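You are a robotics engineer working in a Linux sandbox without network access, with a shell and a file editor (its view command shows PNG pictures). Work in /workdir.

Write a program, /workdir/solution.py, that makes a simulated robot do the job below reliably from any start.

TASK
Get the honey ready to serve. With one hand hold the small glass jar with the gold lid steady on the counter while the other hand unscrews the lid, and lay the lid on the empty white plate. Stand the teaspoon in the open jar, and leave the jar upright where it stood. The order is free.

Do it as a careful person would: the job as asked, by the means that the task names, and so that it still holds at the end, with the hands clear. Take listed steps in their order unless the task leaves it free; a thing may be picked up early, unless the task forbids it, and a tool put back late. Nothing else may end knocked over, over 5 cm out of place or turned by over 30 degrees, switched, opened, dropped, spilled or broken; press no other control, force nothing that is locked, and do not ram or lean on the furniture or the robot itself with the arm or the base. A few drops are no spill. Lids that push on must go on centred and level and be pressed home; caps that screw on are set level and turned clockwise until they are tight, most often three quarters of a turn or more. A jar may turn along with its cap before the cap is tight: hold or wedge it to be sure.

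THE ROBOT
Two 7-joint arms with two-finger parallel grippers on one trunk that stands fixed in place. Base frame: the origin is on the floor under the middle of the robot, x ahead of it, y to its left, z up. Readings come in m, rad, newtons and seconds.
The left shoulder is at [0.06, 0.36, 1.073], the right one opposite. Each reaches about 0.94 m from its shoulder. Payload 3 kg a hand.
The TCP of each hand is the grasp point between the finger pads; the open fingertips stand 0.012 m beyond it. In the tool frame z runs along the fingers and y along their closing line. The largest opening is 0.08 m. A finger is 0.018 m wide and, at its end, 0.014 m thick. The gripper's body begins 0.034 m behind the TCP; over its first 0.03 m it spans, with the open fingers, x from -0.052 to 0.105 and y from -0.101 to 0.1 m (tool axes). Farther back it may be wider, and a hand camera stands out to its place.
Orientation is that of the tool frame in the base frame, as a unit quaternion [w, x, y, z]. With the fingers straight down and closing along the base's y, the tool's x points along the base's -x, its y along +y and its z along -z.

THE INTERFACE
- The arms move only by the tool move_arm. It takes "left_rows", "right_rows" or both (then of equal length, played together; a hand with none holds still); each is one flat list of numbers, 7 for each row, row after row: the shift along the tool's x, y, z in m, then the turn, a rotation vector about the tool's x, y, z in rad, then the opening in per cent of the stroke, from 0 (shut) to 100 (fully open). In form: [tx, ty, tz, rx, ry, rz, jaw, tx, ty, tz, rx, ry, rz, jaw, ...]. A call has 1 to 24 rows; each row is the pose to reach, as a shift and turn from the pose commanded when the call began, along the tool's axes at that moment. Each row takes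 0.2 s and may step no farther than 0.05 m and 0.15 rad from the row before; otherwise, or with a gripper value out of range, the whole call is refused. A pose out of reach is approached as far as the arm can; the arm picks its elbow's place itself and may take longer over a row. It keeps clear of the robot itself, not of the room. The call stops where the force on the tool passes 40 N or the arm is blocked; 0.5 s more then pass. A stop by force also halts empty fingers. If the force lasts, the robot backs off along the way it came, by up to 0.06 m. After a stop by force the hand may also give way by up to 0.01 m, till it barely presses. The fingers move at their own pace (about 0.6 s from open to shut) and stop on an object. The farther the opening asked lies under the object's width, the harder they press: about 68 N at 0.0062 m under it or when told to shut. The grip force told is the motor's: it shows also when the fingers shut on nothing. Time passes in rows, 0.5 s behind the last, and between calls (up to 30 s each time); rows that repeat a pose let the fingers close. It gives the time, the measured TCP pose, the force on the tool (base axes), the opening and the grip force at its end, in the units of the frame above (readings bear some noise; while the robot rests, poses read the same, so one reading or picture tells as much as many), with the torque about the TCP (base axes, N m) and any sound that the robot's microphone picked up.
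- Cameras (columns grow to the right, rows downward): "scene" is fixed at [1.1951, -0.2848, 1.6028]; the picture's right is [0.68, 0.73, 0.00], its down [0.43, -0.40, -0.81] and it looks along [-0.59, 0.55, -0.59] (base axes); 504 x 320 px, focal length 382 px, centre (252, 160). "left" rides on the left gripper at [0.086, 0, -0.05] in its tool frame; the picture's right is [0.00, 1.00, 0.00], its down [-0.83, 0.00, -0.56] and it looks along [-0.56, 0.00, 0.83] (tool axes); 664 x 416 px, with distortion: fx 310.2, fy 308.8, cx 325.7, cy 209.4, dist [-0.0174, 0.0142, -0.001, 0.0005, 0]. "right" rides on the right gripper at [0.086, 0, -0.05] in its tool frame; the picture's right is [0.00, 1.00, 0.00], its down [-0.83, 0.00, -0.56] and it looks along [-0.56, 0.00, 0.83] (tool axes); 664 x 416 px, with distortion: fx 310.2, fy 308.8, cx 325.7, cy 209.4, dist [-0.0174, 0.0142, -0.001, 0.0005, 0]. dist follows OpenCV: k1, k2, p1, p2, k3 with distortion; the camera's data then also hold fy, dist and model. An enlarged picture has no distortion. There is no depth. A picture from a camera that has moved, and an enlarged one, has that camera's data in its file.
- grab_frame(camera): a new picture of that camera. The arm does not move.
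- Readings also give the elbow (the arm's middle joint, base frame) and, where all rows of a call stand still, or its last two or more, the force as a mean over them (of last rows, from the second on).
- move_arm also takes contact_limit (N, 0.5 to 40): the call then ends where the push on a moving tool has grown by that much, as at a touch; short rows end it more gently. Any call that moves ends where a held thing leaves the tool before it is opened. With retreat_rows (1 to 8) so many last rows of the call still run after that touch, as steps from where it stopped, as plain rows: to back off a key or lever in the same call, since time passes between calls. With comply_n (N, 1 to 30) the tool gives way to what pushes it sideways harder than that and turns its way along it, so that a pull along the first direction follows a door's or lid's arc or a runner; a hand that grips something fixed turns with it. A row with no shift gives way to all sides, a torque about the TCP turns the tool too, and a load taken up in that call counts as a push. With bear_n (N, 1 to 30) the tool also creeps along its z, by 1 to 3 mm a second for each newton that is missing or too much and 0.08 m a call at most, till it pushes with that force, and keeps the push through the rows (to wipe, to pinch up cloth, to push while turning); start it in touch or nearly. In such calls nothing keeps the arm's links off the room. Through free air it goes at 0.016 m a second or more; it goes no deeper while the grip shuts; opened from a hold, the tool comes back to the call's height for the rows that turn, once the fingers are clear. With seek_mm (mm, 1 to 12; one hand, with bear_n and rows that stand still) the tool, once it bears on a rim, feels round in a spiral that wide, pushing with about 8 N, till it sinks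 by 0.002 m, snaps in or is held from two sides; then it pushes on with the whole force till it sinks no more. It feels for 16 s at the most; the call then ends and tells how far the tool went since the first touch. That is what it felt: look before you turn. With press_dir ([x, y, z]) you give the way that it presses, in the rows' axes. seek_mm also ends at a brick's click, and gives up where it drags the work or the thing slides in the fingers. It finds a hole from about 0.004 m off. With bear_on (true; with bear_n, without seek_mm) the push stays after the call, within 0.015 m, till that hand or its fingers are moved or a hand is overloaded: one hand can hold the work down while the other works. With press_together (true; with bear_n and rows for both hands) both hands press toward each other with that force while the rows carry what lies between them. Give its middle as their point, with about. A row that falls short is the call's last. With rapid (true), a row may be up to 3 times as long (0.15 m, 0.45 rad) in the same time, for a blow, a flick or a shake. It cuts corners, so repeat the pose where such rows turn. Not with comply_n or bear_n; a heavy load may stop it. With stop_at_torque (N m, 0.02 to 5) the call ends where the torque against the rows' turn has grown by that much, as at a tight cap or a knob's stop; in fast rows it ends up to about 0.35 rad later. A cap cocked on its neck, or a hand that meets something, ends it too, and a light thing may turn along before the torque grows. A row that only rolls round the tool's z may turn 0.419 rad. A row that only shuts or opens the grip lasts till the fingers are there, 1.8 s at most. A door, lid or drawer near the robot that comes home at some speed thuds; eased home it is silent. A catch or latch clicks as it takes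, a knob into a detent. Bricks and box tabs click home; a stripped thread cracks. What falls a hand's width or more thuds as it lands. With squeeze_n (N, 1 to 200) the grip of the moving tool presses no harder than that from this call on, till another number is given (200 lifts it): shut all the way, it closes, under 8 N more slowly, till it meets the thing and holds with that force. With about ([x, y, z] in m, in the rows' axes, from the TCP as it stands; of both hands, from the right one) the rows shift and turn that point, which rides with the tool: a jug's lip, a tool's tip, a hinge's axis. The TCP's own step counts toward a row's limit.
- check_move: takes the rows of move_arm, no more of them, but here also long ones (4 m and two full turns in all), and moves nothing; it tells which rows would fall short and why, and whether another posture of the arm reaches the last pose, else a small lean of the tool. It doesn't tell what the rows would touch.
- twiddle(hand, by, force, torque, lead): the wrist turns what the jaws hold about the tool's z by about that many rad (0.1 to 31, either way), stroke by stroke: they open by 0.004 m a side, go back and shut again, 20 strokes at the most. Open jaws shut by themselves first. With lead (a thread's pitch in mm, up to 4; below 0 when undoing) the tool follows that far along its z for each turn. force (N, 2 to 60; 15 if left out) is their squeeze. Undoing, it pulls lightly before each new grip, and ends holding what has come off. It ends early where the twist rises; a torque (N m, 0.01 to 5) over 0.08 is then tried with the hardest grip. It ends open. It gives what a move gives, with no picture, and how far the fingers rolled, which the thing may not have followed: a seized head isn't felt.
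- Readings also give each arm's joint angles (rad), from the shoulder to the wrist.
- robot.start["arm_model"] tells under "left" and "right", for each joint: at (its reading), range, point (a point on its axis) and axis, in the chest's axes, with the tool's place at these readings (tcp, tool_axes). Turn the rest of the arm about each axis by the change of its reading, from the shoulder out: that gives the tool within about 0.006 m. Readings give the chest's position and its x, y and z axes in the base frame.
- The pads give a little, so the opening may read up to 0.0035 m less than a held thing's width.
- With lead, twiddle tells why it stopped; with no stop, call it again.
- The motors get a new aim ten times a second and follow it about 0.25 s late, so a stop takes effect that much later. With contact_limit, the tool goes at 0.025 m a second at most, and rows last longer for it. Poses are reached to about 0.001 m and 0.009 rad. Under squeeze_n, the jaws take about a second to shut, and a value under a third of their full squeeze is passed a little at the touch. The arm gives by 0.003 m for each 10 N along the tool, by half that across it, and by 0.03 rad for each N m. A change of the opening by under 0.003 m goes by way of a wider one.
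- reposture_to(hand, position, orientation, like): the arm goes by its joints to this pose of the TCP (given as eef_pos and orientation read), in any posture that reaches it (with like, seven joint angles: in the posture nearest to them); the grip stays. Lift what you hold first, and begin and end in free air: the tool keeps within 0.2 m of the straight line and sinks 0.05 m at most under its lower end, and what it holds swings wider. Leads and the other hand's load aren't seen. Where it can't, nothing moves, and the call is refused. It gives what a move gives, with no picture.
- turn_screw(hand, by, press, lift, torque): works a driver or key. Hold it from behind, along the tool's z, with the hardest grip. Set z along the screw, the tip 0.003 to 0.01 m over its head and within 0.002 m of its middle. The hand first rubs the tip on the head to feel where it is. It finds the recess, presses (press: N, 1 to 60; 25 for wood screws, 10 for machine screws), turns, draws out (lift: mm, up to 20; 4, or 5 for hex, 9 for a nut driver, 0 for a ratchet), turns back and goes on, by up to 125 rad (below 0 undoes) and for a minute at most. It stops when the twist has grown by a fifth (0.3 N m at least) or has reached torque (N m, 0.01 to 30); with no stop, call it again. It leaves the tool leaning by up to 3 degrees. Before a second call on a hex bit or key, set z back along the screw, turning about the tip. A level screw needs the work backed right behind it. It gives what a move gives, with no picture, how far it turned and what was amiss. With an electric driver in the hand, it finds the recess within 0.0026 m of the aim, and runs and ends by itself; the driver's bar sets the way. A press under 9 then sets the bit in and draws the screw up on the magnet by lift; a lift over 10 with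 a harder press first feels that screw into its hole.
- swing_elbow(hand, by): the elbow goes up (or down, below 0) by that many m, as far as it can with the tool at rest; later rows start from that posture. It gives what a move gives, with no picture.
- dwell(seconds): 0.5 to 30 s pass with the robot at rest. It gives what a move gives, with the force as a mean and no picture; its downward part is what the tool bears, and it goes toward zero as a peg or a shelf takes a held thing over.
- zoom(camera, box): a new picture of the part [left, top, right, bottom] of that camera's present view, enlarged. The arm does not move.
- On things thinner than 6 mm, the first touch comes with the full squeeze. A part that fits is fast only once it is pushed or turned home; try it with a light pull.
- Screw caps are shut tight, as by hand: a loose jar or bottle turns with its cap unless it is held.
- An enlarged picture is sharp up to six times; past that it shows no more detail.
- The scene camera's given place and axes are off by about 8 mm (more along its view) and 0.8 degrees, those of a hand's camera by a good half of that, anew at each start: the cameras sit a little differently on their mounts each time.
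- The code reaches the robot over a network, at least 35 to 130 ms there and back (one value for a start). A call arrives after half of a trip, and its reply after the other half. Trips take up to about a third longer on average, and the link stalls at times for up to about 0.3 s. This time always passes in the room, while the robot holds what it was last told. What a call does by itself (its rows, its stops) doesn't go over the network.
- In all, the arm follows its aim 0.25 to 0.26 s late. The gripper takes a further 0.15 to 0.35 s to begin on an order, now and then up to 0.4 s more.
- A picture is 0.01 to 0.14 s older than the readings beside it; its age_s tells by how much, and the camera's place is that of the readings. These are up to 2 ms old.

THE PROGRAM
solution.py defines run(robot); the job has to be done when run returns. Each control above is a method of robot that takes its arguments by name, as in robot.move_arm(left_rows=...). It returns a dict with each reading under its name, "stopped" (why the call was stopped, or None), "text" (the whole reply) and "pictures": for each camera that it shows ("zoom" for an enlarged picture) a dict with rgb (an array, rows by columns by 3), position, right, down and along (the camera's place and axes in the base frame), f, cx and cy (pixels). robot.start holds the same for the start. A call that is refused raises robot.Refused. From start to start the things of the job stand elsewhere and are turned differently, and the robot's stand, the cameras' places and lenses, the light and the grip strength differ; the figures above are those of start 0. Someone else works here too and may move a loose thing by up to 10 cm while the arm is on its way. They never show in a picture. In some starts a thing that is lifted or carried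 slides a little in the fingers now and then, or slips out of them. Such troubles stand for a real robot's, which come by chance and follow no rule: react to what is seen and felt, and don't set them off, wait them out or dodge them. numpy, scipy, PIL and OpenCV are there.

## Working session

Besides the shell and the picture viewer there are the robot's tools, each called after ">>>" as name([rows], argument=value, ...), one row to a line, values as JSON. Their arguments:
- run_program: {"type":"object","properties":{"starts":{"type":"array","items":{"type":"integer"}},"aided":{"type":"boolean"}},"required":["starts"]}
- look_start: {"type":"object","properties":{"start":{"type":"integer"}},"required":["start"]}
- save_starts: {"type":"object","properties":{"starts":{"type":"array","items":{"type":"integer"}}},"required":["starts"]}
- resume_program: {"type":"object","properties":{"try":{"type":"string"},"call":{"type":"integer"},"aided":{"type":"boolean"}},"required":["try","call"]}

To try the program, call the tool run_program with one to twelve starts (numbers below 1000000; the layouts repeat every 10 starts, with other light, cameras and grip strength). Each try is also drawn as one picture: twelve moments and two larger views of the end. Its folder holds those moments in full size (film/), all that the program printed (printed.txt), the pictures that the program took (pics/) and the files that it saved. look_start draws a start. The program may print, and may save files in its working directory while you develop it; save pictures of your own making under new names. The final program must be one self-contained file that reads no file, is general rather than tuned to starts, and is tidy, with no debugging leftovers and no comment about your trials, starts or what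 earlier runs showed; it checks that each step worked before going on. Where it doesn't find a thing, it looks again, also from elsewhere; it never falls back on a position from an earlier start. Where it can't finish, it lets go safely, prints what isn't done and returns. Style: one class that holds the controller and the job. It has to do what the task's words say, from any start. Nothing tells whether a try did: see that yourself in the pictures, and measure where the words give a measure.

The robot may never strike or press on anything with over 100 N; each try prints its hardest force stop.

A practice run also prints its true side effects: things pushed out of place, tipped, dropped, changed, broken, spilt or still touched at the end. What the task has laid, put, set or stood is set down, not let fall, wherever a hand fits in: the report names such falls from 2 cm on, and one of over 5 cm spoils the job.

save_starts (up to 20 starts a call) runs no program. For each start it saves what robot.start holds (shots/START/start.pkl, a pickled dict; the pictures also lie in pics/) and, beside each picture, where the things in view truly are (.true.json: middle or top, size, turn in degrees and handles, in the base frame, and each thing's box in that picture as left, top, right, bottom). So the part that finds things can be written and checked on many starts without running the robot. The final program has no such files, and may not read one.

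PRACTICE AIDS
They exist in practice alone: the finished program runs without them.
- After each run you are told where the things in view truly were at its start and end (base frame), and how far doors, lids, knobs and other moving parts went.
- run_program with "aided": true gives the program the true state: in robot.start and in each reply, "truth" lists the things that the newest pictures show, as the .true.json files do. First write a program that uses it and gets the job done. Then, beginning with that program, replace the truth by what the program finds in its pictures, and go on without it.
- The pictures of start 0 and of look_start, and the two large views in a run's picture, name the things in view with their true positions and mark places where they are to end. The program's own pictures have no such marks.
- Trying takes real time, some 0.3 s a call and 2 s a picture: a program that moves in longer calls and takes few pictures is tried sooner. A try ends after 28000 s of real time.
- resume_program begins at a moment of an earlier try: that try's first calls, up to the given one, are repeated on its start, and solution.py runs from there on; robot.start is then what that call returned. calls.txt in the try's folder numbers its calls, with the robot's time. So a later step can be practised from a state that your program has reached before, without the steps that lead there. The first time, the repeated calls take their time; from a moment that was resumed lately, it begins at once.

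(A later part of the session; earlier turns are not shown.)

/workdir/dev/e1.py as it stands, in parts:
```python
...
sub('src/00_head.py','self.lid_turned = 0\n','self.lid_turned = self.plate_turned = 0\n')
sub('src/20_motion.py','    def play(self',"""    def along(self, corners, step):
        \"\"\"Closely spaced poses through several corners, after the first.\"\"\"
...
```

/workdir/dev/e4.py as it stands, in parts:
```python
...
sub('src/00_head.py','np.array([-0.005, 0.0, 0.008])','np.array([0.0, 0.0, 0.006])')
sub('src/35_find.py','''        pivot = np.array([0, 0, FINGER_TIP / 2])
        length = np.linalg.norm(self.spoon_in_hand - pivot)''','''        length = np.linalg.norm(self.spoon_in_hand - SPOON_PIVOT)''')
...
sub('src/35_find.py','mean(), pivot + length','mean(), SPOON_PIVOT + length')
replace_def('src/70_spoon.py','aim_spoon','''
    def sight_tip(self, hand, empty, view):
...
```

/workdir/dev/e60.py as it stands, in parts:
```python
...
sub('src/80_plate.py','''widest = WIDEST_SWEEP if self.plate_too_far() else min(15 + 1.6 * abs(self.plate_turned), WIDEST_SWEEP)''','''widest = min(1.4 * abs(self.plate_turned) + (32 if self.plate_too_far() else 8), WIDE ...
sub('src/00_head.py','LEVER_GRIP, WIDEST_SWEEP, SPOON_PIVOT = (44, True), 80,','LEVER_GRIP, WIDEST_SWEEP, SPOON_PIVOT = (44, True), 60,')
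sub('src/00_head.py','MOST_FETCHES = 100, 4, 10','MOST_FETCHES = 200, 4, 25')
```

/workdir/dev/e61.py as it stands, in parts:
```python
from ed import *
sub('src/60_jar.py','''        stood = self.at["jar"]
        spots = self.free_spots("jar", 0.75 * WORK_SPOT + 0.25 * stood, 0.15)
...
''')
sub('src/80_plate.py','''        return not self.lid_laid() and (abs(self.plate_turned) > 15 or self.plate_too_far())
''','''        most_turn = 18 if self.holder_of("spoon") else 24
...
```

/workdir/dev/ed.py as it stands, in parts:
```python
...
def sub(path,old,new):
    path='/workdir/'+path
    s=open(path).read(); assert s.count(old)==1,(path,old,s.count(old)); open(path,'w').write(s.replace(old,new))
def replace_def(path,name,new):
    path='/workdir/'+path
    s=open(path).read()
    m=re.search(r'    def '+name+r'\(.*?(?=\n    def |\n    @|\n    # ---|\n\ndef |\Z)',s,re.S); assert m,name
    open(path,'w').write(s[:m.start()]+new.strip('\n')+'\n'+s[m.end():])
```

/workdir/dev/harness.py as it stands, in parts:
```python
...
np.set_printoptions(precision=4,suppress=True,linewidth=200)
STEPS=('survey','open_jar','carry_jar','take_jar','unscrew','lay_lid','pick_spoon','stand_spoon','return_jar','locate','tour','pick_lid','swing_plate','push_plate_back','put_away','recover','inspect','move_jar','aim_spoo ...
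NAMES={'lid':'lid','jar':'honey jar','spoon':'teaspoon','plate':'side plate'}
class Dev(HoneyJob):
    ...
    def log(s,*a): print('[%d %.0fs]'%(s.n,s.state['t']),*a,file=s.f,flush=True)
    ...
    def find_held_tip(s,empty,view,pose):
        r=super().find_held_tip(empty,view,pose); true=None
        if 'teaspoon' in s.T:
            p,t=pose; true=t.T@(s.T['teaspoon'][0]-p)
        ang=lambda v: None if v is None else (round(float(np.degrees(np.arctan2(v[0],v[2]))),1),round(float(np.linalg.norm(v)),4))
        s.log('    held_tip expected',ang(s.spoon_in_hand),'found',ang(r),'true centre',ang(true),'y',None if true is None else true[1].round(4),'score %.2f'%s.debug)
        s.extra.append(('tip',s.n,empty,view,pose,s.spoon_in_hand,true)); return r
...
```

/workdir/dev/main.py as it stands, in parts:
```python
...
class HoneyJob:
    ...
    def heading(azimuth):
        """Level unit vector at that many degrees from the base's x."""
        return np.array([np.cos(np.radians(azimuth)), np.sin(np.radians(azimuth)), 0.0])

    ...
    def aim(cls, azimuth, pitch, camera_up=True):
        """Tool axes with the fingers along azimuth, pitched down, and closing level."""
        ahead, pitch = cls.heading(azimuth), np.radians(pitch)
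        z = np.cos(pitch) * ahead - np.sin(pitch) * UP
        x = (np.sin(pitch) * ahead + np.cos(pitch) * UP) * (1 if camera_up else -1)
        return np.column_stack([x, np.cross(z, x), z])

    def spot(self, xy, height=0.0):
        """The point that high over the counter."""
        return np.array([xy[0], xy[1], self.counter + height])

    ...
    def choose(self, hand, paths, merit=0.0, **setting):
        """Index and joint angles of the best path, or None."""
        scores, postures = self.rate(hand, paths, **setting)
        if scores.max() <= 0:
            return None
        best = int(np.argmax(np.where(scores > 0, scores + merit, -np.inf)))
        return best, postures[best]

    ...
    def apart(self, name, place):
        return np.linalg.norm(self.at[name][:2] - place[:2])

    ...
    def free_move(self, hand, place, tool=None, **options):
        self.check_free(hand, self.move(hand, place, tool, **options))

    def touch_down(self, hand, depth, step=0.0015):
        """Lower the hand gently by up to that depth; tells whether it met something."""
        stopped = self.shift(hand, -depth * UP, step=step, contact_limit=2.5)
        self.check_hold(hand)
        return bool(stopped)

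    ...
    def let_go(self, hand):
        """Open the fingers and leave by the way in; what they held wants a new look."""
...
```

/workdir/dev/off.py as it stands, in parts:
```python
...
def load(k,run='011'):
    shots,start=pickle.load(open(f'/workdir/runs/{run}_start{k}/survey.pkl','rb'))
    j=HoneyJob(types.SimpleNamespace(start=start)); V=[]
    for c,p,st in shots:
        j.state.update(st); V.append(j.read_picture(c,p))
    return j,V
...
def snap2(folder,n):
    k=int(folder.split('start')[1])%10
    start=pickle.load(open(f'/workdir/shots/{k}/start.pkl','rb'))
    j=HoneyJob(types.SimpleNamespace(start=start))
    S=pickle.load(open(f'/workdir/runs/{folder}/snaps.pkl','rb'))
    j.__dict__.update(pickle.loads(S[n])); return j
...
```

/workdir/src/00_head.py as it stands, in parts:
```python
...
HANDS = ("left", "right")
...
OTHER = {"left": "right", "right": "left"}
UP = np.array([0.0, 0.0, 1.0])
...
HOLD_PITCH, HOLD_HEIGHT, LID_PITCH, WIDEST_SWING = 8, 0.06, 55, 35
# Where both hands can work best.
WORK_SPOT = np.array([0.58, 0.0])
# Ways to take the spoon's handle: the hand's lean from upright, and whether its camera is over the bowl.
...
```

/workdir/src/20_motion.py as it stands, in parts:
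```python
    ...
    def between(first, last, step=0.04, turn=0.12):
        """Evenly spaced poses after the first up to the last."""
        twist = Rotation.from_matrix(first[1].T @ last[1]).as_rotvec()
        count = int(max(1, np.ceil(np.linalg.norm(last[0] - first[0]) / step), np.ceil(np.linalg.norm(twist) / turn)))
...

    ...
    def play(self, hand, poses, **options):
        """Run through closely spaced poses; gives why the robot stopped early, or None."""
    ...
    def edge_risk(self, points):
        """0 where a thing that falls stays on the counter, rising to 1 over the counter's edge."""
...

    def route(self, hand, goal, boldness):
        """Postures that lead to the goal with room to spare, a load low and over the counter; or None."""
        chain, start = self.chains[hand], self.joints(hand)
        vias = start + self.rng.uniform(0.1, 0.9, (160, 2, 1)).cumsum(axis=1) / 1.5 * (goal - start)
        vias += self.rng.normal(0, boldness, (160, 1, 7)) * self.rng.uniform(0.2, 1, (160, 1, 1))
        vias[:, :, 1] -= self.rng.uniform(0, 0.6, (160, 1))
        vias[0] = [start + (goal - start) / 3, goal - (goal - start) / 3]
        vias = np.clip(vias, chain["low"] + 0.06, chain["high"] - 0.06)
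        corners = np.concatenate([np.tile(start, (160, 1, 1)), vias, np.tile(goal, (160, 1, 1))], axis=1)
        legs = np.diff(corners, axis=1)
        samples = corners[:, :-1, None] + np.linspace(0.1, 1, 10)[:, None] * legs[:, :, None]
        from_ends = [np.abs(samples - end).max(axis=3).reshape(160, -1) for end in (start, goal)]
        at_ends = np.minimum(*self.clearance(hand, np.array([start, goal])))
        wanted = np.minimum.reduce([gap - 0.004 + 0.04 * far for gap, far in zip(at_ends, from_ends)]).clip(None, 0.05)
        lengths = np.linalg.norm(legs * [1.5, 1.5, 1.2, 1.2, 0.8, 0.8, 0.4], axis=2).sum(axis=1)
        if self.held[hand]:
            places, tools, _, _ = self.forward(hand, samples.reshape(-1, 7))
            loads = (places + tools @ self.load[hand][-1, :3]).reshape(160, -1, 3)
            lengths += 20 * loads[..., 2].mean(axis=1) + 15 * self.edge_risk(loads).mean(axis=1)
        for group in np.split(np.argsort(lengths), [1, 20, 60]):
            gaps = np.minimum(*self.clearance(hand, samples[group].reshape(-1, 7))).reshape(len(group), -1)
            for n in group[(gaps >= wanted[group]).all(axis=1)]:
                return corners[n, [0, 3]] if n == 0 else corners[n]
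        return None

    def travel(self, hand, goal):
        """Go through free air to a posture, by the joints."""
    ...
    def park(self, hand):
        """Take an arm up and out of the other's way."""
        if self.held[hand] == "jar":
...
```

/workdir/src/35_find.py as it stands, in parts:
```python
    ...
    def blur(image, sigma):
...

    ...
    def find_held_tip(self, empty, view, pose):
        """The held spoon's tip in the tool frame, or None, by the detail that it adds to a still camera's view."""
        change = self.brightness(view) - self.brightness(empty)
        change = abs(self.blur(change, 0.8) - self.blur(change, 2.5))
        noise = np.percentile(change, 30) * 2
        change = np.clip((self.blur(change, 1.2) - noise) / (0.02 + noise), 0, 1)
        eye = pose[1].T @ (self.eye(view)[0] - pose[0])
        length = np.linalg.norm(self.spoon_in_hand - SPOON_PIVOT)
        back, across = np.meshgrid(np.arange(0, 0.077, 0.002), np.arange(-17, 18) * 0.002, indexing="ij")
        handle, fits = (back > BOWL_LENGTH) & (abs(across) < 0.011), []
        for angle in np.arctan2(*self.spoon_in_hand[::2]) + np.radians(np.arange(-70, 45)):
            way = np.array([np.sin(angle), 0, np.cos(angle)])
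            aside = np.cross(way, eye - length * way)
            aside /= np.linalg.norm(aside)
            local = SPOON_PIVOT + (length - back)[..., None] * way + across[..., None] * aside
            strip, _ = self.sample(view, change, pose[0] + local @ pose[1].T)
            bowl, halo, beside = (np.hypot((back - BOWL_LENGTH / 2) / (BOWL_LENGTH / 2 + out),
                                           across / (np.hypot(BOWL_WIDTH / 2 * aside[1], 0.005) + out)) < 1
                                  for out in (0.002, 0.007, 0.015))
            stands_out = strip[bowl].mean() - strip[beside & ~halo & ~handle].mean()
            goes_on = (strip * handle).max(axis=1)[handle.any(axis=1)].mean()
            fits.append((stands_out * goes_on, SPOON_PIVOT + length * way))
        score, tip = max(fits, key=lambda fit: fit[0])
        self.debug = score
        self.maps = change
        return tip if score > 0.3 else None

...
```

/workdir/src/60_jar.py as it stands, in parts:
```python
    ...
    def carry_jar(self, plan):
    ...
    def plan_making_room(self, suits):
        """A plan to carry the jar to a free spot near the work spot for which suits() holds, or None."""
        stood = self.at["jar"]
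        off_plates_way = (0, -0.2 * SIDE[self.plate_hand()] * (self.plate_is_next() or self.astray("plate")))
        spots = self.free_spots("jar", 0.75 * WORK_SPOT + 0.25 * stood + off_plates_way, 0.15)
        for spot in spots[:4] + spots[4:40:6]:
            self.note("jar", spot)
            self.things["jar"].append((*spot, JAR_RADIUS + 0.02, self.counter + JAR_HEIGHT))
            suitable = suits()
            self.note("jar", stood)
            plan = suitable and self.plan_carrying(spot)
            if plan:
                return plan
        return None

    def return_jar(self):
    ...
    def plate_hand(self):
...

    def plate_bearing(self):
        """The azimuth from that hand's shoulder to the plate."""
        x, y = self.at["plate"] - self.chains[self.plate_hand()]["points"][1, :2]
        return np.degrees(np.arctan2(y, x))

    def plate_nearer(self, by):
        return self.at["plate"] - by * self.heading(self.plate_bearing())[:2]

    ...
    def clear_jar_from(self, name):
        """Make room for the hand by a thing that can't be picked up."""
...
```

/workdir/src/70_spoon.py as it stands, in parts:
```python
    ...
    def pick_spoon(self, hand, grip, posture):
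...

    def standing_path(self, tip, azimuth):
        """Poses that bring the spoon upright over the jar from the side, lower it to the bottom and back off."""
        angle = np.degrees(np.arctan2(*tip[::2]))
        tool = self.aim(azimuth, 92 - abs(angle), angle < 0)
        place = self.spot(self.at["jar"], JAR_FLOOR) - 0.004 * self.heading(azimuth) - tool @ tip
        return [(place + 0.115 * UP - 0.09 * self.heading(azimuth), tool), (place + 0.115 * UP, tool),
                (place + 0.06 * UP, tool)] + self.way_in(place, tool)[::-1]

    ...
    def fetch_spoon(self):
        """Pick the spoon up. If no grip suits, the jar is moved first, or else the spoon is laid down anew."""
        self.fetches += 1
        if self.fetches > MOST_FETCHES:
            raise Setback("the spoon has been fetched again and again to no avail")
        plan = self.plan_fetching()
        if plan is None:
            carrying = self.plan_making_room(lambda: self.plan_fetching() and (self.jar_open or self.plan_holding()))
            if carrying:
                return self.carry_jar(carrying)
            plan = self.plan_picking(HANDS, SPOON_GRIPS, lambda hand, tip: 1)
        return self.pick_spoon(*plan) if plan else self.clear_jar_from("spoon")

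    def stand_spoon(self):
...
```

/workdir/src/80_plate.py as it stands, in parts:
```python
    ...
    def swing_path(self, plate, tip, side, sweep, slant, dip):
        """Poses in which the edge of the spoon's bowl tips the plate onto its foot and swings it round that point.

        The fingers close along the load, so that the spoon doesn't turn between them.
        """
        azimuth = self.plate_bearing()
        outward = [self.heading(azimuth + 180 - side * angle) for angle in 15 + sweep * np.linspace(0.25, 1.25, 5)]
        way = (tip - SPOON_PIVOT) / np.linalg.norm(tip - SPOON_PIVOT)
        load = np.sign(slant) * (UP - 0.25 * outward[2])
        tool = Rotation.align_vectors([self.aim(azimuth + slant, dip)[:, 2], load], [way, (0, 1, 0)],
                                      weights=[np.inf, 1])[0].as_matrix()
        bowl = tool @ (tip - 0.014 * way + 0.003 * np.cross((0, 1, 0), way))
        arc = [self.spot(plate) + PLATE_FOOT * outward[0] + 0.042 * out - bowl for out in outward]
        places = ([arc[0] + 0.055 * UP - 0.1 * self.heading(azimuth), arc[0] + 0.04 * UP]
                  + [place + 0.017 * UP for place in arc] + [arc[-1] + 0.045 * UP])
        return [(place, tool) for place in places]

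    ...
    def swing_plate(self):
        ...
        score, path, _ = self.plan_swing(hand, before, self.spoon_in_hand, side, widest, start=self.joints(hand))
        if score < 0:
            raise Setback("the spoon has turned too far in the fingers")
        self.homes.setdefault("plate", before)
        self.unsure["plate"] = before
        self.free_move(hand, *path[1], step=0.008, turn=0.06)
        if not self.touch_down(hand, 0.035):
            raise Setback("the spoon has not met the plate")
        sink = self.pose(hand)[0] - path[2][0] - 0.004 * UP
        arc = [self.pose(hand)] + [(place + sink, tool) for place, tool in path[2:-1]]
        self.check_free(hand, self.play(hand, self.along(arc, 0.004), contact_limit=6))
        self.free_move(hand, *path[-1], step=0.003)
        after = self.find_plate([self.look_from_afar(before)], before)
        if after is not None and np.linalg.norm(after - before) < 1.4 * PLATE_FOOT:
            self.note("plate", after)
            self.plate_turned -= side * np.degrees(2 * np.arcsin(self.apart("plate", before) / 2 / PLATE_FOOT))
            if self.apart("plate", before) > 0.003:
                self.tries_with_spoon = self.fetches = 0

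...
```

```bash
cd /workdir; sed -n 24,75p runs/057_start112/log.txt | cut -c1-190 | grep -v reposture; grep -n "==\|SETBACK\|plan_swing\|TRUTH side\|held_tip\|TRUTH honey" runs/057_start112/log.txt | cut -c1-150 | grep -v "recover\|locate" | sed -n 15,140p
```

```text
[38 41s] == carry_jar [] 
[38 41s] == take_jar ['right', np.int64(60)] 
[43 72s]     find_lid 1 -> [0.844  0.1368] score [0.91 0.66] err mm [ 0.  -0.2]
[44 73s] move_arm right {} p [0.8055 0.07   0.9938] F [0.8, -0.9, -0.6] T [0.01, -0.01, 0.01] w 0.0799 clr [0.038 0.025] 
[46 74s]     find_lid 1 -> [0.8444 0.1376] score [0.76 0.61] err mm [0.4 0.6]
[47 78s] move_arm right {'contact_limit': 5} p [0.8414 0.1333 0.9841] F [-0.3, 0.6, -0.8] T [0.05, -0.01, 0.01] w 0.0799 clr [0.035 0.001] 
[48 80s] move_arm right {'squeeze_n': 60} p [0.8414 0.1331 0.984 ] F [0.7, -0.2, -0.3] T [0.02, 0.04, 0.02] w 0.0673 clr [ 0.034 -0.012] 
[49 82s] move_arm right {} p [0.8418 0.1335 1.0036] F [-0.2, 0.6, -2.0] T [-0.03, -0.03, 0.03] w 0.0673 clr [ 0.053 -0.012] 
[49 82s]    TRUTH honey jar [0.844 0.137 0.993] -74.0 0
[49 82s]    TRUTH lid [0.844 0.137 1.037] -74.0 0
[50 83s] move_arm right {'contact_limit': 4} p [0.8424 0.1184 1.0038] F [0.0, -0.4, -0.9] T [-0.02, 0.02, 0.01] w 0.0685 clr [ 0.055 -0.011] ['stopped in row 2 (right hand): the force on the
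[50 83s]    TRUTH honey jar [0.845 0.119 0.973] -85.0 0
[50 83s]    TRUTH lid [0.845 0.119 1.017] -85.0 0
[50 83s] SETBACK carry_jar the right hand has met something: stopped in row 2 (right hand): the force on the tool changed by as much as was asked; the commanded pose now lies on the row's li
[50 83s] SETBACK fetch_spoon the right hand has met something: stopped in row 2 (right hand): the force on the tool changed by as much as was asked; the commanded pose now lies on the row's 
[50 83s] == recover [] 
[51 84s] move_arm right {'contact_limit': 2.5} p [0.8429 0.1187 1.0043] F [-0.2, -1.2, 0.1] T [0.01, 0.02, 0.0] w 0.0624 clr [ 0.055 -0.011] ['stopped in row 2 (right hand): the force on the
[51 84s]    TRUTH honey jar [0.843 0.12  0.973] -86.0 0
[51 84s]    TRUTH lid [0.843 0.12  1.018] -86.0 0
[52 86s] move_arm right {'squeeze_n': 200} p [0.8432 0.1196 1.0045] F [-0.1, 0.3, 0.0] T [-0.01, 0.03, 0.0] w 0.0802 clr [ 0.055 -0.004] 
[53 88s] move_arm right {} p [0.8049 0.0534 1.0152] F [0.5, 0.1, -0.5] T [0.03, -0.01, 0.05] w 0.0802 clr [0.057 0.047] 
[54 90s] move_arm right {} p [0.8058 0.0553 1.0847] F [0.2, 0.6, -0.1] T [-0.03, -0.01, 0.02] w 0.0802 clr [0.124 0.077] 
[54 90s] == locate [] ['jar', 'plate']
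[61 101s]     find_lid 1 -> [0.8441 0.1207] score [0.92 0.75] err mm [1.1 0.7]
[61 101s] == locate [] ['plate']
[64 102s]     find_plate 1 -> [1.114 0.196] score 0.75 err mm [2. 0.]
[64 102s] == fetch_spoon [] 
[64 102s] == carry_jar [] 
[66 111s] == take_jar ['right', np.int64(60)] 
[71 118s]     find_lid 1 -> [0.8433 0.1199] score [0.91 0.66] err mm [ 0.3 -0.1]
[72 121s] move_arm right {} p [0.8032 0.0529 0.9946] F [-0.3, -0.5, 0.0] T [0.02, 0.01, 0.01] w 0.0802 clr [0.036 0.025] 
[74 122s]     find_lid 1 -> [0.8437 0.1207] score [0.74 0.61] err mm [0.7 0.7]
[75 126s] move_arm right {'contact_limit': 5} p [0.842  0.1173 0.983 ] F [0.4, -0.1, 0.3] T [0.03, -0.01, -0.02] w 0.0802 clr [0.034 0.001] 
[76 128s] move_arm right {'squeeze_n': 60} p [0.842  0.1172 0.983 ] F [0.6, 0.3, -0.3] T [0.02, -0.01, 0.01] w 0.069 clr [ 0.034 -0.012] 
[77 129s] move_arm right {} p [0.8431 0.1168 1.0027] F [0.8, 0.8, -2.3] T [-0.02, 0.0, -0.04] w 0.069 clr [ 0.054 -0.012] 
[77 129s]    TRUTH honey jar [0.845 0.12  0.993] -86.0 0
[77 129s]    TRUTH lid [0.845 0.12  1.037] -86.0 0
[78 133s] move_arm right {'contact_limit': 4} p [0.841  0.0501 1.0055] F [-0.7, 0.0, 2.8] T [-0.06, -0.08, 0.02] w 0.0615 clr [0.049 0.021] ['stopped in row 7 (right hand): the force on the 
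[78 133s]    TRUTH honey jar [0.842 0.053 0.973] -83.0 0
62:[66 111s] == take_jar ['right', np.int64(60)] 
72:[77 129s]    TRUTH honey jar [0.845 0.12  0.993] -86.0 0
75:[78 133s]    TRUTH honey jar [0.842 0.053 0.973] -83.0 0
77:[78 133s] SETBACK carry_jar the right hand has met something: stopped in row 7 (right hand): the force on the tool changed by as much as was asked;
78:[78 133s] SETBACK fetch_spoon the right hand has met something: stopped in row 7 (right hand): the force on the tool changed by as much as was aske
82:[80 136s]    TRUTH honey jar [0.838 0.054 0.973] -84.0 0
95:[92 152s] == fetch_spoon [] 
96:[92 152s] == pick_spoon ['left', (44, True, 0)] 
110:[104 179s] SETBACK pick_spoon the spoon has slipped out of the left hand
111:[104 179s] SETBACK fetch_spoon the spoon has slipped out of the left hand
123:[114 195s] == fetch_spoon [] 
124:[114 195s] == pick_spoon ['left', (44, True, 0)] 
138:[127 224s] == swing_plate [] 
139:[127 224s]     plan_swing 2.18 [28. 35. 32.] turned 0
142:[128 226s] SETBACK swing_plate the spoon has slipped out of the left hand
154:[138 243s] == fetch_spoon [] 
155:[138 243s] == pick_spoon ['left', (44, True, 0)] 
169:[151 272s] SETBACK pick_spoon the spoon has slipped out of the left hand
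170:[151 272s] SETBACK fetch_spoon the spoon has slipped out of the left hand
180:[159 284s] == fetch_spoon [] 
181:[159 284s] == pick_spoon ['left', (44, True, 0)] 
194:[170 306s] == swing_plate [] 
195:[170 306s]     plan_swing 2.19 [28. 35. 32.] turned 0
198:[171 309s] SETBACK swing_plate the spoon has slipped out of the left hand
206:[177 317s] == fetch_spoon [] 
207:[177 317s] == pick_spoon ['left', (44, True, 0)] 
219:[188 341s] SETBACK pick_spoon the spoon has slipped out of the left hand
220:[188 341s] SETBACK fetch_spoon the spoon has slipped out of the left hand
229:[195 351s] == fetch_spoon [] 
230:[195 351s] == pick_spoon ['left', (44, True, 0)] 
242:[205 374s] == swing_plate [] 
243:[205 374s]     plan_swing 2.24 [28. 25. 32.] turned 0
248:[207 380s] SETBACK swing_plate the spoon has slipped out of the left hand
258:[213 388s] == fetch_spoon [] 
259:[213 388s] == pick_spoon ['left', (44, True, 30)] 
278:[229 426s] == fetch_spoon [] 
279:[229 426s] == pick_spoon ['left', (44, True, 0)] 
291:[239 448s] == swing_plate [] 
292:[239 448s]     plan_swing 2.3 [28. 25. 32.] turned 0
295:[240 451s] SETBACK swing_plate the spoon has slipped out of the left hand
303:[246 459s] == fetch_spoon [] 
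304:[246 459s] == pick_spoon ['left', (44, True, 30)] 
323:[262 493s] == fetch_spoon [] 
324:[262 493s] == pick_spoon ['left', (44, True, 30)] 
342:[277 526s] == fetch_spoon [] 
343:[277 526s] == pick_spoon ['left', (44, True, 0)] 
354:[287 548s] == swing_plate [] 
355:[287 548s]     plan_swing 1.96 [28. 25. 32.] turned 0
360:[289 552s] SETBACK swing_plate the spoon has slipped out of the left hand
368:[295 562s] == fetch_spoon [] 
369:[295 562s] == pick_spoon ['left', (25, True, 180)] 
381:[305 593s] SETBACK pick_spoon the fingers have not found the spoon's handle
382:[305 593s] SETBACK fetch_spoon the fingers have not found the spoon's handle
393:[312 602s] == fetch_spoon [] 
394:[312 602s] == pick_spoon ['left', (44, True, 55)] 
415:[329 642s] == fetch_spoon [] 
416:[329 642s] == pick_spoon ['left', (44, True, 0)] 
427:[339 664s] == swing_plate [] 
428:[339 664s]     plan_swing 2.29 [28. 25. 32.] turned 0
440:[350 677s]     held_tip expected (40.5, 0.1142) found (44.3, 0.1139) true centre (36.7, 0.0456) y 0.0001 score 0.78
441:[350 677s]     plan_swing 2.59 [28. 35. 32.] turned 0
451:[357 687s] == swing_plate [] 
452:[357 687s]     plan_swing 2.56 [28. 35. 32.] turned 0
460:[366 695s]     held_tip expected (44.3, 0.1139) found (43.2, 0.114) true centre (35.4, 0.0456) y 0.0008 score 0.77
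461:[366 695s]     plan_swing 2.62 [28. 35. 32.] turned 0
466:[369 702s]    TRUTH side plate [1.108 0.192 0.935] 104.0 0
471:[373 706s] == swing_plate [] 
472:[373 706s]     plan_swing 2.46 [38. 15. 38.] turned -7
482:[383 715s]     held_tip expected (43.2, 0.114) found (43.1, 0.114) true centre (34.5, 0.0454) y 0.0007 score 0.78
483:[383 715s]     plan_swing 2.56 [38. 15. 38.] turned -7
492:[390 724s] == swing_plate [] 
493:[390 724s]     plan_swing 2.77 [33. 15. 38.] turned -3
503:[400 733s]     held_tip expected (43.1, 0.114) found (80.0, 0.1106) true centre (38.3, 0.0411) y -0.0001 score 0.73
504:[400 733s]     plan_swing -1.0 [33. 15. 32.] turned -3
505:[400 733s] SETBACK swing_plate the spoon has turned too far in the fingers
509:[401 736s] == put_away [] 
529:[414 763s] == fetch_spoon [] 
530:[414 763s] == pick_spoon ['left', (44, True, 0)] 
542:[425 788s] == swing_plate [] 
543:[425 788s]     plan_swing 2.62 [33. 15. 38.] turned -3
546:[426 790s] SETBACK swing_plate the spoon has slipped out of the left hand
555:[433 800s] == fetch_spoon [] 
556:[433 800s] == pick_spoon ['left', (44, True, 0)] 
568:[443 823s] == swing_plate [] 
569:[443 823s]     plan_swing 2.63 [33. 25. 38.] turned -3
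579:[453 832s]     held_tip expected (40.5, 0.1142) found (46.3, 0.1138) true centre (34.4, 0.0433) y -0.0005 score 0.72
580:[453 832s]     plan_swing 2.73 [33. 25. 38.] turned -3
590:[460 842s] == swing_plate [] 
591:[460 842s]     plan_swing 2.71 [33. 25. 38.] turned -3
599:[469 850s]     held_tip expected (46.3, 0.1138) found (45.0, 0.1138) true centre (35.5, 0.0431) y 0.0012 score 0.73
600:[469 850s]     plan_swing 2.76 [33. 15. 38.] turned -3
606:[472 857s]    TRUTH side plate [1.104 0.196 0.935] 110.0 0
611:[476 860s] == put_away [] 
633:[490 889s] == fetch_spoon [] 
634:[490 889s] == pick_spoon ['left', (44, True, 0)] 
647:[501 913s] == swing_plate [] 
648:[501 913s]     plan_swing 2.76 [28. 15. 38.] turned -0
658:[511 922s]     held_tip expected (40.5, 0.1142) found (47.2, 0.1137) true centre (34.8, 0.0444) y -0.0001 score 0.72
659:[511 922s]     plan_swing 2.69 [28. 25. 42.] turned -0
665:[514 928s]    TRUTH side plate [1.1   0.2   0.935] 117.0 0
670:[518 932s] == swing_plate [] 
671:[518 932s]     plan_swing 2.6 [38. 35. 32.] turned 7
679:[527 940s]     held_tip expected (47.2, 0.1137) found (46.9, 0.1137) true centre (37.0, 0.0433) y 0.0005 score 0.75
680:[527 940s]     plan_swing 2.7 [38. 35. 32.] turned 7
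689:[534 950s] == swing_plate [] 
690:[534 950s]     plan_swing 2.66 [38. 35. 32.] turned 7
698:[543 958s]     held_tip expected (46.9, 0.1137) found (45.7, 0.1138) true centre (34.1, 0.0396) y 0.0 score 0.70
699:[543 958s]     plan_swing 2.73 [38. 35. 32.] turned 7
709:[550 968s] == put_away [] 
730:[563 995s] == fetch_spoon [] 
731:[563 995s] == pick_spoon ['left', (44, True, 0)] 
743:[573 1017s] == swing_plate [] 
744:[573 1017s]     plan_swing 2.72 [33. 35. 32.] turned 3
754:[583 1026s]     held_tip expected (40.5, 0.1142) found (43.4, 0.114) true centre (35.4, 0.0452) y 0.0001 score 0.73
755:[583 1026s]     plan_swing 2.87 [33. 35. 32.] turned 3
765:[590 1036s] == swing_plate [] 
766:[590 1036s]     plan_swing 2.84 [33. 35. 32.] turned 3
774:[599 1044s]     held_tip expected (43.4, 0.114) found (44.2, 0.1139) true centre (33.4, 0.045) y 0.0011 score 0.74
775:[599 1044s]     plan_swing 2.87 [33. 35. 32.] turned 3
785:[606 1055s] == put_away [] 
806:[619 1082s] == fetch_spoon [] 
807:[619 1082s] == pick_spoon ['left', (44, True, 0)] 
820:[630 1106s] == swing_plate [] 
821:[630 1106s]     plan_swing 2.77 [33. 35. 32.] turned 3
831:[640 1114s]     held_tip expected (40.5, 0.1142) found (42.4, 0.114) true centre (32.8, 0.0418) y 0.0003 score 0.68
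832:[640 1114s]     plan_swing 2.87 [33. 35. 32.] turned 3
```

```bash
cd /workdir/dev; cat > e62.py <<'EOF'
from ed import *
sub('src/35_find.py','''        change = np.clip((self.blur(change, 1.2) - noise) / (0.02 + noise), 0, 1)
''','''        change = np.clip((self.blur(change, 1.2) - noise) / (0.02 + noise), 0, 1) * (view.reach >= empty.reach)
''')
sub('src/80_plate.py','path[2][0] - 0.004 * UP','path[2][0] - 0.012 * UP')
sub('src/80_plate.py','if self.apart("plate", before) > 0.003:','if self.apart("plate", before) > 0.006:')
sub('src/80_plate.py','arc[0] + 0.055 * UP - 0.1 * self.heading(azimuth)','arc[0] + 0.055 * UP - 0.14 * self.heading(azimuth)')
sub('src/80_plate.py','azimuth = self.plate_bearing()','azimuth = self.bearing(self.plate_hand(), self.at["plate"])')
replace_def('src/60_jar.py','plate_bearing','''
    def bearing(self, hand, place):
        """The azimuth from that hand's shoulder to a place."""
        x, y = place[:2] - self.chains[hand]["points"][1, :2]
        return np.degrees(np.arctan2(y, x))
''')
sub('src/60_jar.py','self.heading(self.plate_bearing())[:2]','self.heading(self.bearing(self.plate_hand(), self.at["plate"]))[:2]')
sub('src/20_motion.py','''            lengths += 20 * loads[..., 2].mean(axis=1) + 15 * self.edge_risk(loads).mean(axis=1)
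''','''            too_far = np.maximum(np.linalg.norm(loads - chain["points"][1], axis=2) - EASY_REACH, 0)
            lengths += (20 * (loads[..., 2] + too_far) + 15 * self.edge_risk(loads)).mean(axis=1)
''')
sub('src/20_motion.py','a load low and over the counter;','a load low, near and over the counter;')
sub('src/00_head.py','''# Where both hands can work best.
WORK_SPOT = np.array([0.58, 0.0])''','''# Where both hands can work best, and how far from a shoulder a fallen thing is easily picked up.
WORK_SPOT, EASY_REACH = np.array([0.58, 0.0]), 0.76''')
sub('src/70_spoon.py','''    def standing_path(self''','''    def plan_drawing(self):
        """Hand, path and first posture to draw the spoon to open ground under the shut fingertips, or None."""
        way = self.spot((self.front + 0.2, 0)) - self.spot(self.at["spoon"])
        way *= min(1, 0.08 / np.linalg.norm(way))
        for along, hand in itertools.product((0.048, 0.02, -0.01, -0.04), HANDS):
            point = self.spot(self.at["spoon"], 0.024) + along * self.heading(self.at["spoon"][2])
            tools = [self.aim(self.bearing(hand, point) + turn, pitch) for turn in (0, -30, 30) for pitch in (42, 60)]
            paths = [[(point + step, tool) for step in (0.08 * UP, 0 * UP, way / 2, way)] for tool in tools]
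            choice = self.choose(hand, paths, touching=("spoon", "plate", "counter"), jaw=0, other=False)
            if choice is not None:
                return hand, paths[choice[0]], choice[1][0]
        return None

    def draw_spoon(self):
        plan = self.plan_drawing()
        if plan is None:
            return self.carry_jar(self.plan_making_room(self.plan_drawing))
        hand, (_, (first, tool), _, (last, _)), posture = plan
        self.park(OTHER[hand])
        self.travel(hand, posture)
        self.jaw[hand] = 0
        self.free_move(hand, first + 0.025 * UP, tool, step=0.01)
        self.unsure["spoon"] = self.at["spoon"][:2] + (last - first)[:2]
        if self.touch_down(hand, 0.045):
            here = self.pose(hand)
            self.play(hand, [here] * 4 + self.between(here, (here[0] + last - first, tool), 0.005), bear_n=4,
                      press_dir=(-tool.T @ UP).tolist())
        del self.things["spoon"]
        self.let_go(hand)

    def standing_path(self''')
sub('src/70_spoon.py','''        return self.pick_spoon(*plan) if plan else self.clear_jar_from("spoon")
''','''        if plan:
            return self.pick_spoon(*plan)
        return self.draw_spoon() if self.apart("jar", self.at["spoon"]) > 0.2 else self.clear_jar_from("spoon")
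''')
EOF
python e62.py; sh build.sh; sed -i "s/'fetch_lever')/'draw_spoon')/" harness.py; cat > t67.py <<'EOF'
from off import *
import glob,re
for f in sorted(glob.glob('../runs/05[2-7]_*/extra.pkl')):
    f=f.split('/')[2]; E=[e for e in pickle.load(open(f'../runs/{f}/extra.pkl','rb')) if e[0]=='tip']
    if not E: continue
    S=pickle.load(open(f'../runs/{f}/snaps.pkl','rb')); j=snap2(f,max(S))
    old={int(m[0]):(m[1],m[2]) for m in re.findall(r'\[(\d+) \d+s\] +held_tip .*? found (?:\((\S+),|None).*score (\S+)',open(f'../runs/{f}/log.txt').read())}
    out=[]
    for _,n,empty,view,pose,exp,true in E:
        j.spoon_in_hand=exp; tip=j.find_held_tip(empty,view,pose)
        a=None if tip is None else round(float(np.degrees(np.arctan2(tip[0],tip[2]))),1)
        o=old[n]
        if a is None or not o[0] or abs(a-float(o[0]))>1.5 or j.debug<float(o[1])-0.1: out.append(f'n{n} {view.camera} old {o} new {a} {j.debug:.2f} true {None if true is None else np.degrees(np.arctan2(true[0],true[2])).round()}')
    print(f,len(E),*out,sep='\n    ')
for f,n in (('057_start122',80),('056_start82',167)):
    j=snap2(f,n); p=j.plan_drawing(); print(f,j.at,p and (p[0],p[1][1][0],p[1][3][0]))
EOF
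time python t67.py
```

```text
052_start41
    1
    n142 left old ('62.0', '0.88') new None 0.01 true 53.0
052_start43
    1
    n117 left old ('62.9', '0.82') new 38.7 0.33 true 55.0
052_start44
    1
    n119 left old ('77.4', '0.92') new 45.2 0.41 true 72.0
052_start45
    1
    n117 right old ('62.0', '0.95') new None 0.00 true 55.0
052_start46
    1
    n119 left old ('73.5', '0.99') new None 0.00 true 67.0
052_start47
    1
    n118 right old ('74.4', '0.97') new None 0.00 true 67.0
052_start48
    1
    n162 right old ('59.0', '0.83') new None 0.03 true 56.0
052_start49
    1
    n162 right old ('62.0', '0.92') new None 0.00 true 54.0
052_start50
    1
    n121 right old ('62.9', '0.97') new None 0.00 true 56.0
053_start53
    2
    n167 left old ('43.6', '0.46') new 36.8 0.35 true 40.0
    n170 left old ('46.3', '0.74') new 17.6 0.35 true 40.0
053_start54
    1
    n191 left old ('60.0', '0.74') new None 0.05 true 55.0
053_start55
    1
    n133 left old ('61.0', '0.66') new None 0.01 true 55.0
053_start56
    1
    n140 left old ('77.4', '0.98') new None 0.01 true 73.0
053_start57
    1
    n264 left old ('46.2', '0.96') new None 0.00 true 40.0
053_start59
    1
    n176 right old ('62.9', '0.76') new None 0.02 true 55.0
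053_start60
    1
    n198 right old ('61.0', '0.95') new None 0.03 true 54.0
055_start72
    10
    n81 scene old ('41.5', '0.66') new None 0.01 true 37.0
    n97 scene old ('44.3', '0.77') new None 0.04 true 36.0
    n113 scene old ('45.0', '0.77') new None 0.01 true 38.0
    n129 scene old ('44.8', '0.74') new None 0.06 true 38.0
    n145 scene old ('48.5', '0.75') new None 0.02 true 41.0
    n159 scene old ('51.1', '0.71') new None 0.00 true 43.0
    n202 scene old ('43.4', '0.66') new None 0.04 true 36.0
    n218 scene old ('51.9', '0.72') new None 0.03 true 42.0
    n260 scene old ('43.4', '0.61') new None 0.07 true 35.0
    n274 scene old ('44.2', '0.71') new None 0.01 true 36.0
055_start82
    13
    n80 scene old ('41.5', '0.59') new None 0.04 true 35.0
    n96 scene old ('41.4', '0.79') new None 0.04 true 32.0
    n112 scene old ('41.3', '0.56') new None 0.07 true 34.0
    n128 scene old ('43.2', '0.75') new None 0.04 true 34.0
    n144 scene old ('43.0', '0.58') new None 0.00 true 33.0
    n160 scene old ('50.6', '0.63') new None 0.05 true 27.0
    n174 scene old ('46.3', '0.51') new None -0.00 true 28.0
    n190 scene old ('49.0', '0.36') new None 0.00 true 21.0
    n232 scene old ('42.4', '0.62') new None 0.00 true 33.0
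    n248 scene old ('51.0', '0.63') new None 0.01 true 22.0
    n290 scene old ('46.3', '0.64') new None 0.02 true 35.0
    n304 scene old ('45.0', '0.65') new None 0.00 true 37.0
    n319 scene old ('46.8', '0.83') new None 0.03 true 37.0
055_start92
    11
    n81 scene old ('42.4', '0.66') new None 0.04 true 38.0
    n96 scene old ('40.4', '0.70') new None 0.01 true 35.0
    n142 scene old ('43.4', '0.64') new None 0.01 true 36.0
    n158 scene old ('45.2', '0.65') new None -0.00 true 36.0
    n174 scene old ('48.8', '0.75') new None 0.02 true 37.0
    n188 scene old ('45.6', '0.58') new None 0.03 true 37.0
    n204 scene old ('47.3', '0.76') new None 0.01 true 37.0
    n218 scene old ('47.0', '0.62') new None 0.01 true 38.0
    n234 scene old ('50.5', '0.77') new None 0.01 true 40.0
    n248 scene old ('50.1', '0.72') new None 0.05 true 40.0
    n372 right old ('62.0', '0.88') new None 0.02 true 55.0
056_start112
    20
    n83 scene old ('41.5', '0.77') new None 0.03 true 33.0
    n122 scene old ('77.5', '0.75') new None -0.00 true 37.0
    n180 scene old ('36.7', '0.79') new None 0.00 true 38.0
    n195 scene old ('38.7', '0.78') new None 0.06 true 37.0
    n210 scene old ('37.8', '0.78') new None 0.00 true 38.0
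    n225 scene old ('38.8', '0.83') new None 0.02 true 38.0
    n241 scene old ('37.9', '0.79') new None -0.00 true 37.0
    n257 scene old ('37.0', '0.82') new None -0.00 true 38.0
    n301 scene old ('35.7', '0.86') new None 0.00 true 38.0
    n342 scene old ('33.8', '0.82') new None 0.02 true 37.0
    n382 scene old ('38.6', '0.83') new None 0.01 true 37.0
    n422 scene old ('33.8', '0.82') new None 0.02 true 38.0
    n462 scene old ('38.6', '0.85') new None 0.02 true 38.0
    n498 scene old ('39.5', '0.81') new None 0.01 true 37.0
    n561 scene old ('39.5', '0.85') new None 0.02 true 37.0
    n601 scene old ('36.7', '0.83') new None 0.02 true 38.0
    n641 scene old ('35.7', '0.78') new None 0.01 true 37.0
    n702 scene old ('37.6', '0.85') new None 0.00 true 37.0
    n789 scene old ('36.7', '0.83') new None 0.01 true 36.0
    n830 scene old ('34.7', '0.81') new None 0.02 true 38.0
056_start62
    9
    n191 scene old ('38.6', '0.83') new None 0.04 true 37.0
    n207 scene old ('41.5', '0.72') new None 0.03 true 37.0
    n223 scene old ('39.5', '0.79') new None 0.01 true 37.0
    n239 scene old ('38.6', '0.76') new None 0.02 true 36.0
    n255 scene old ('39.6', '0.72') new None -0.00 true 37.0
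    n270 scene old ('39.6', '0.83') new None 0.03 true 37.0
    n284 scene old ('39.6', '0.77') new None 0.03 true 37.0
    n300 scene old ('38.6', '0.83') new None 0.02 true 37.0
    n468 right old ('59.0', '0.97') new None 0.01 true 56.0
056_start72
    14
    n81 scene old ('41.5', '0.61') new None 0.01 true 37.0
    n97 scene old ('41.4', '0.81') new None 0.01 true 35.0
    n113 scene old ('49.0', '0.73') new None 0.03 true 41.0
    n129 scene old ('53.5', '0.72') new None 0.00 true 47.0
    n145 scene old ('56.9', '0.69') new None 0.03 true 48.0
    n160 scene old ('65.0', '0.72') new None 0.03 true 54.0
    n174 scene old ('63.2', '0.60') new None 0.00 true 55.0
    n189 scene old ('66.4', '0.69') new None 0.08 true 56.0
    n205 scene old ('104.3', '0.62') new None 0.07 true 58.0
    n267 scene old ('44.3', '0.73') new None 0.03 true 36.0
    n281 scene old ('49.0', '0.72') new None 0.05 true 42.0
    n296 scene old ('52.5', '0.77') new None 0.03 true 42.0
    n310 scene old ('52.0', '0.67') new None -0.00 true 45.0
    n450 right old ('62.0', '0.96') new None 0.01 true 55.0
056_start82
    4
    n82 scene old ('42.4', '0.61') new None 0.03 true 35.0
    n98 scene old ('47.1', '0.63') new None 0.04 true 33.0
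    n114 scene old ('46.8', '0.63') new None -0.00 true 33.0
    n128 scene old ('46.6', '0.71') new None -0.00 true 33.0
057_start112
    15
    n350 scene old ('44.3', '0.78') new None 0.02 true 37.0
    n366 scene old ('43.2', '0.77') new None -0.00 true 35.0
    n383 scene old ('43.1', '0.78') new None 0.00 true 35.0
    n400 scene old ('80.0', '0.73') new None 0.01 true 38.0
    n453 scene old ('46.3', '0.72') new None 0.00 true 34.0
    n469 scene old ('45.0', '0.73') new None -0.00 true 35.0
    n511 scene old ('47.2', '0.72') new None 0.01 true 35.0
    n527 scene old ('46.9', '0.75') new None -0.00 true 37.0
    n543 scene old ('45.7', '0.70') new None -0.00 true 34.0
    n583 scene old ('43.4', '0.73') new None -0.00 true 35.0
    n599 scene old ('44.2', '0.74') new None -0.00 true 33.0
    n640 scene old ('42.4', '0.68') new None 0.01 true 33.0
    n657 scene old ('42.3', '0.65') new None -0.00 true 30.0
    n674 scene old ('48.0', '0.74') new None -0.00 true 26.0
    n691 scene old ('43.8', '0.69') new None -0.00 true 24.0
057_start82
    20
    n82 scene old ('43.4', '0.57') new None 0.04 true 37.0
    n99 scene old ('43.2', '0.71') new None 0.03 true 36.0
    n116 scene old ('45.0', '0.67') new None 0.05 true 37.0
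    n133 scene old ('48.7', '0.65') new None 0.02 true 33.0
    n151 scene old ('51.2', '0.67') new None 0.02 true 32.0
    n167 scene old ('48.9', '0.47') new None 0.01 true 29.0
    n183 scene old ('49.5', '0.53') new None -0.00 true 27.0
    n200 scene old ('50.1', '0.48') new None 0.03 true 23.0
    n217 scene old ('54.5', '0.63') new None 0.04 true 21.0
    n232 scene old ('53.0', '0.40') new None -0.00 true 12.0
    n249 scene old ('55.4', '0.45') new None 0.05 true 2.0
    n266 scene old ('62.6', '0.42') new None 0.08 true 1.0
    n283 scene old ('67.7', '0.54') new None 0.01 true -14.0
    n384 scene old ('81.4', '0.84') new None 0.07 true 36.0
    n416 scene old ('74.5', '0.69') new None 0.01 true 37.0
    n462 scene old ('74.5', '0.69') new None 0.01 true 31.0
    n528 scene old ('81.4', '0.82') new None 0.09 true 24.0
    n642 scene old ('81.4', '0.79') new None 0.05 true 34.0
    n672 scene old ('39.5', '0.73') new None 0.08 true 36.0
    n689 scene old ('38.6', '0.73') new None 0.04 true 37.0
057_start122 {'jar': array([ 0.6811, -0.2404]), 'plate': array([1.112, 0.196]), 'spoon': array([  0.9476,   0.1392, 229.    ])} ('left', array([0.9161, 0.103 , 0.9485]), array([0.8479, 0.0613, 0.9485]))
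056_start82 {'jar': array([0.7306, 0.121 ]), 'plate': array([1.07 , 0.198]), 'spoon': array([ 0.9489,  0.0943, 86.    ])} None
real	0m6.925s
user	0m5.842s
sys	0m0.388s
```

```bash
cd /workdir; ls; ls src dev old; wc -l src/*.py; cat solution.py | head
```

```text
dev
old
pics
runs
shots
solution.py
src
start0
dev:
__pycache__
bare_0.pkl
bare_1.pkl
bare_2.pkl
bare_3.pkl
bare_4.pkl
bare_5.pkl
bare_6.pkl
bare_7.pkl
bare_8.pkl
bare_9.pkl
build.sh
cal_011_0.pkl
cal_011_1.pkl
cal_011_2.pkl
cal_011_3.pkl
cal_011_4.pkl
cal_011_5.pkl
cal_011_6.pkl
cal_011_7.pkl
cal_011_8.pkl
cal_011_9.pkl
e1.py
e10.py
e11.py
e2.py
e3.py
e4.py
e5.py
e50.py
e51.py
e52.py
e53.py
e54.py
e55.py
e56.py
e57.py
e6.py
e60.py
e61.py
e62.py
e7.py
e8.py
e9.py
ed.py
endpics.py
faults.py
final.sh
harness.py
kin.py
m.png
m_left.png
m_right.png
m_scene.png
main.py
main_old.py
mont.py
o1.txt
o2.txt
off.py
overlay.py
proto.py
showsurvey.py
study1.py
t1.py
t10.py
t11.py
t12.py
t13.py
t14.py
t15.py
t16.py
t17.py
t18.py
t19.py
t2.py
t20.py
t21.py
t22.py
t23.py
t24.py
t25.py
t26.py
t27.py
t28.py
t29.py
t3.py
t30.py
t31.py
t32.py
t33.py
t34.py
t35.py
t4.py
t5.py
t50.py
t51.py
t52.py
t53.py
t54.py
t55.py
t6.py
t60.py
t61.py
t62.py
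t63.py
t64.py
t65.py
t66.py
t67.py
t7.py
t8.py
t9.py
util.py
x1.py

old:
main_v1.py
solution_054.py
src_055
src_v1

src:
00_head.py
10_kin.py
20_motion.py
30_camera.py
35_find.py
40_track.py
50_handle.py
60_jar.py
70_spoon.py
80_plate.py
90_job.py
   85 src/00_head.py
  172 src/10_kin.py
  128 src/20_motion.py
  146 src/30_camera.py
  254 src/35_find.py
  146 src/40_track.py
  102 src/50_handle.py
  208 src/60_jar.py
  192 src/70_spoon.py
  108 src/80_plate.py
   87 src/90_job.py
 1628 total
import sys; sys.path.insert(0,'/workdir/dev')
from x1 import run
```

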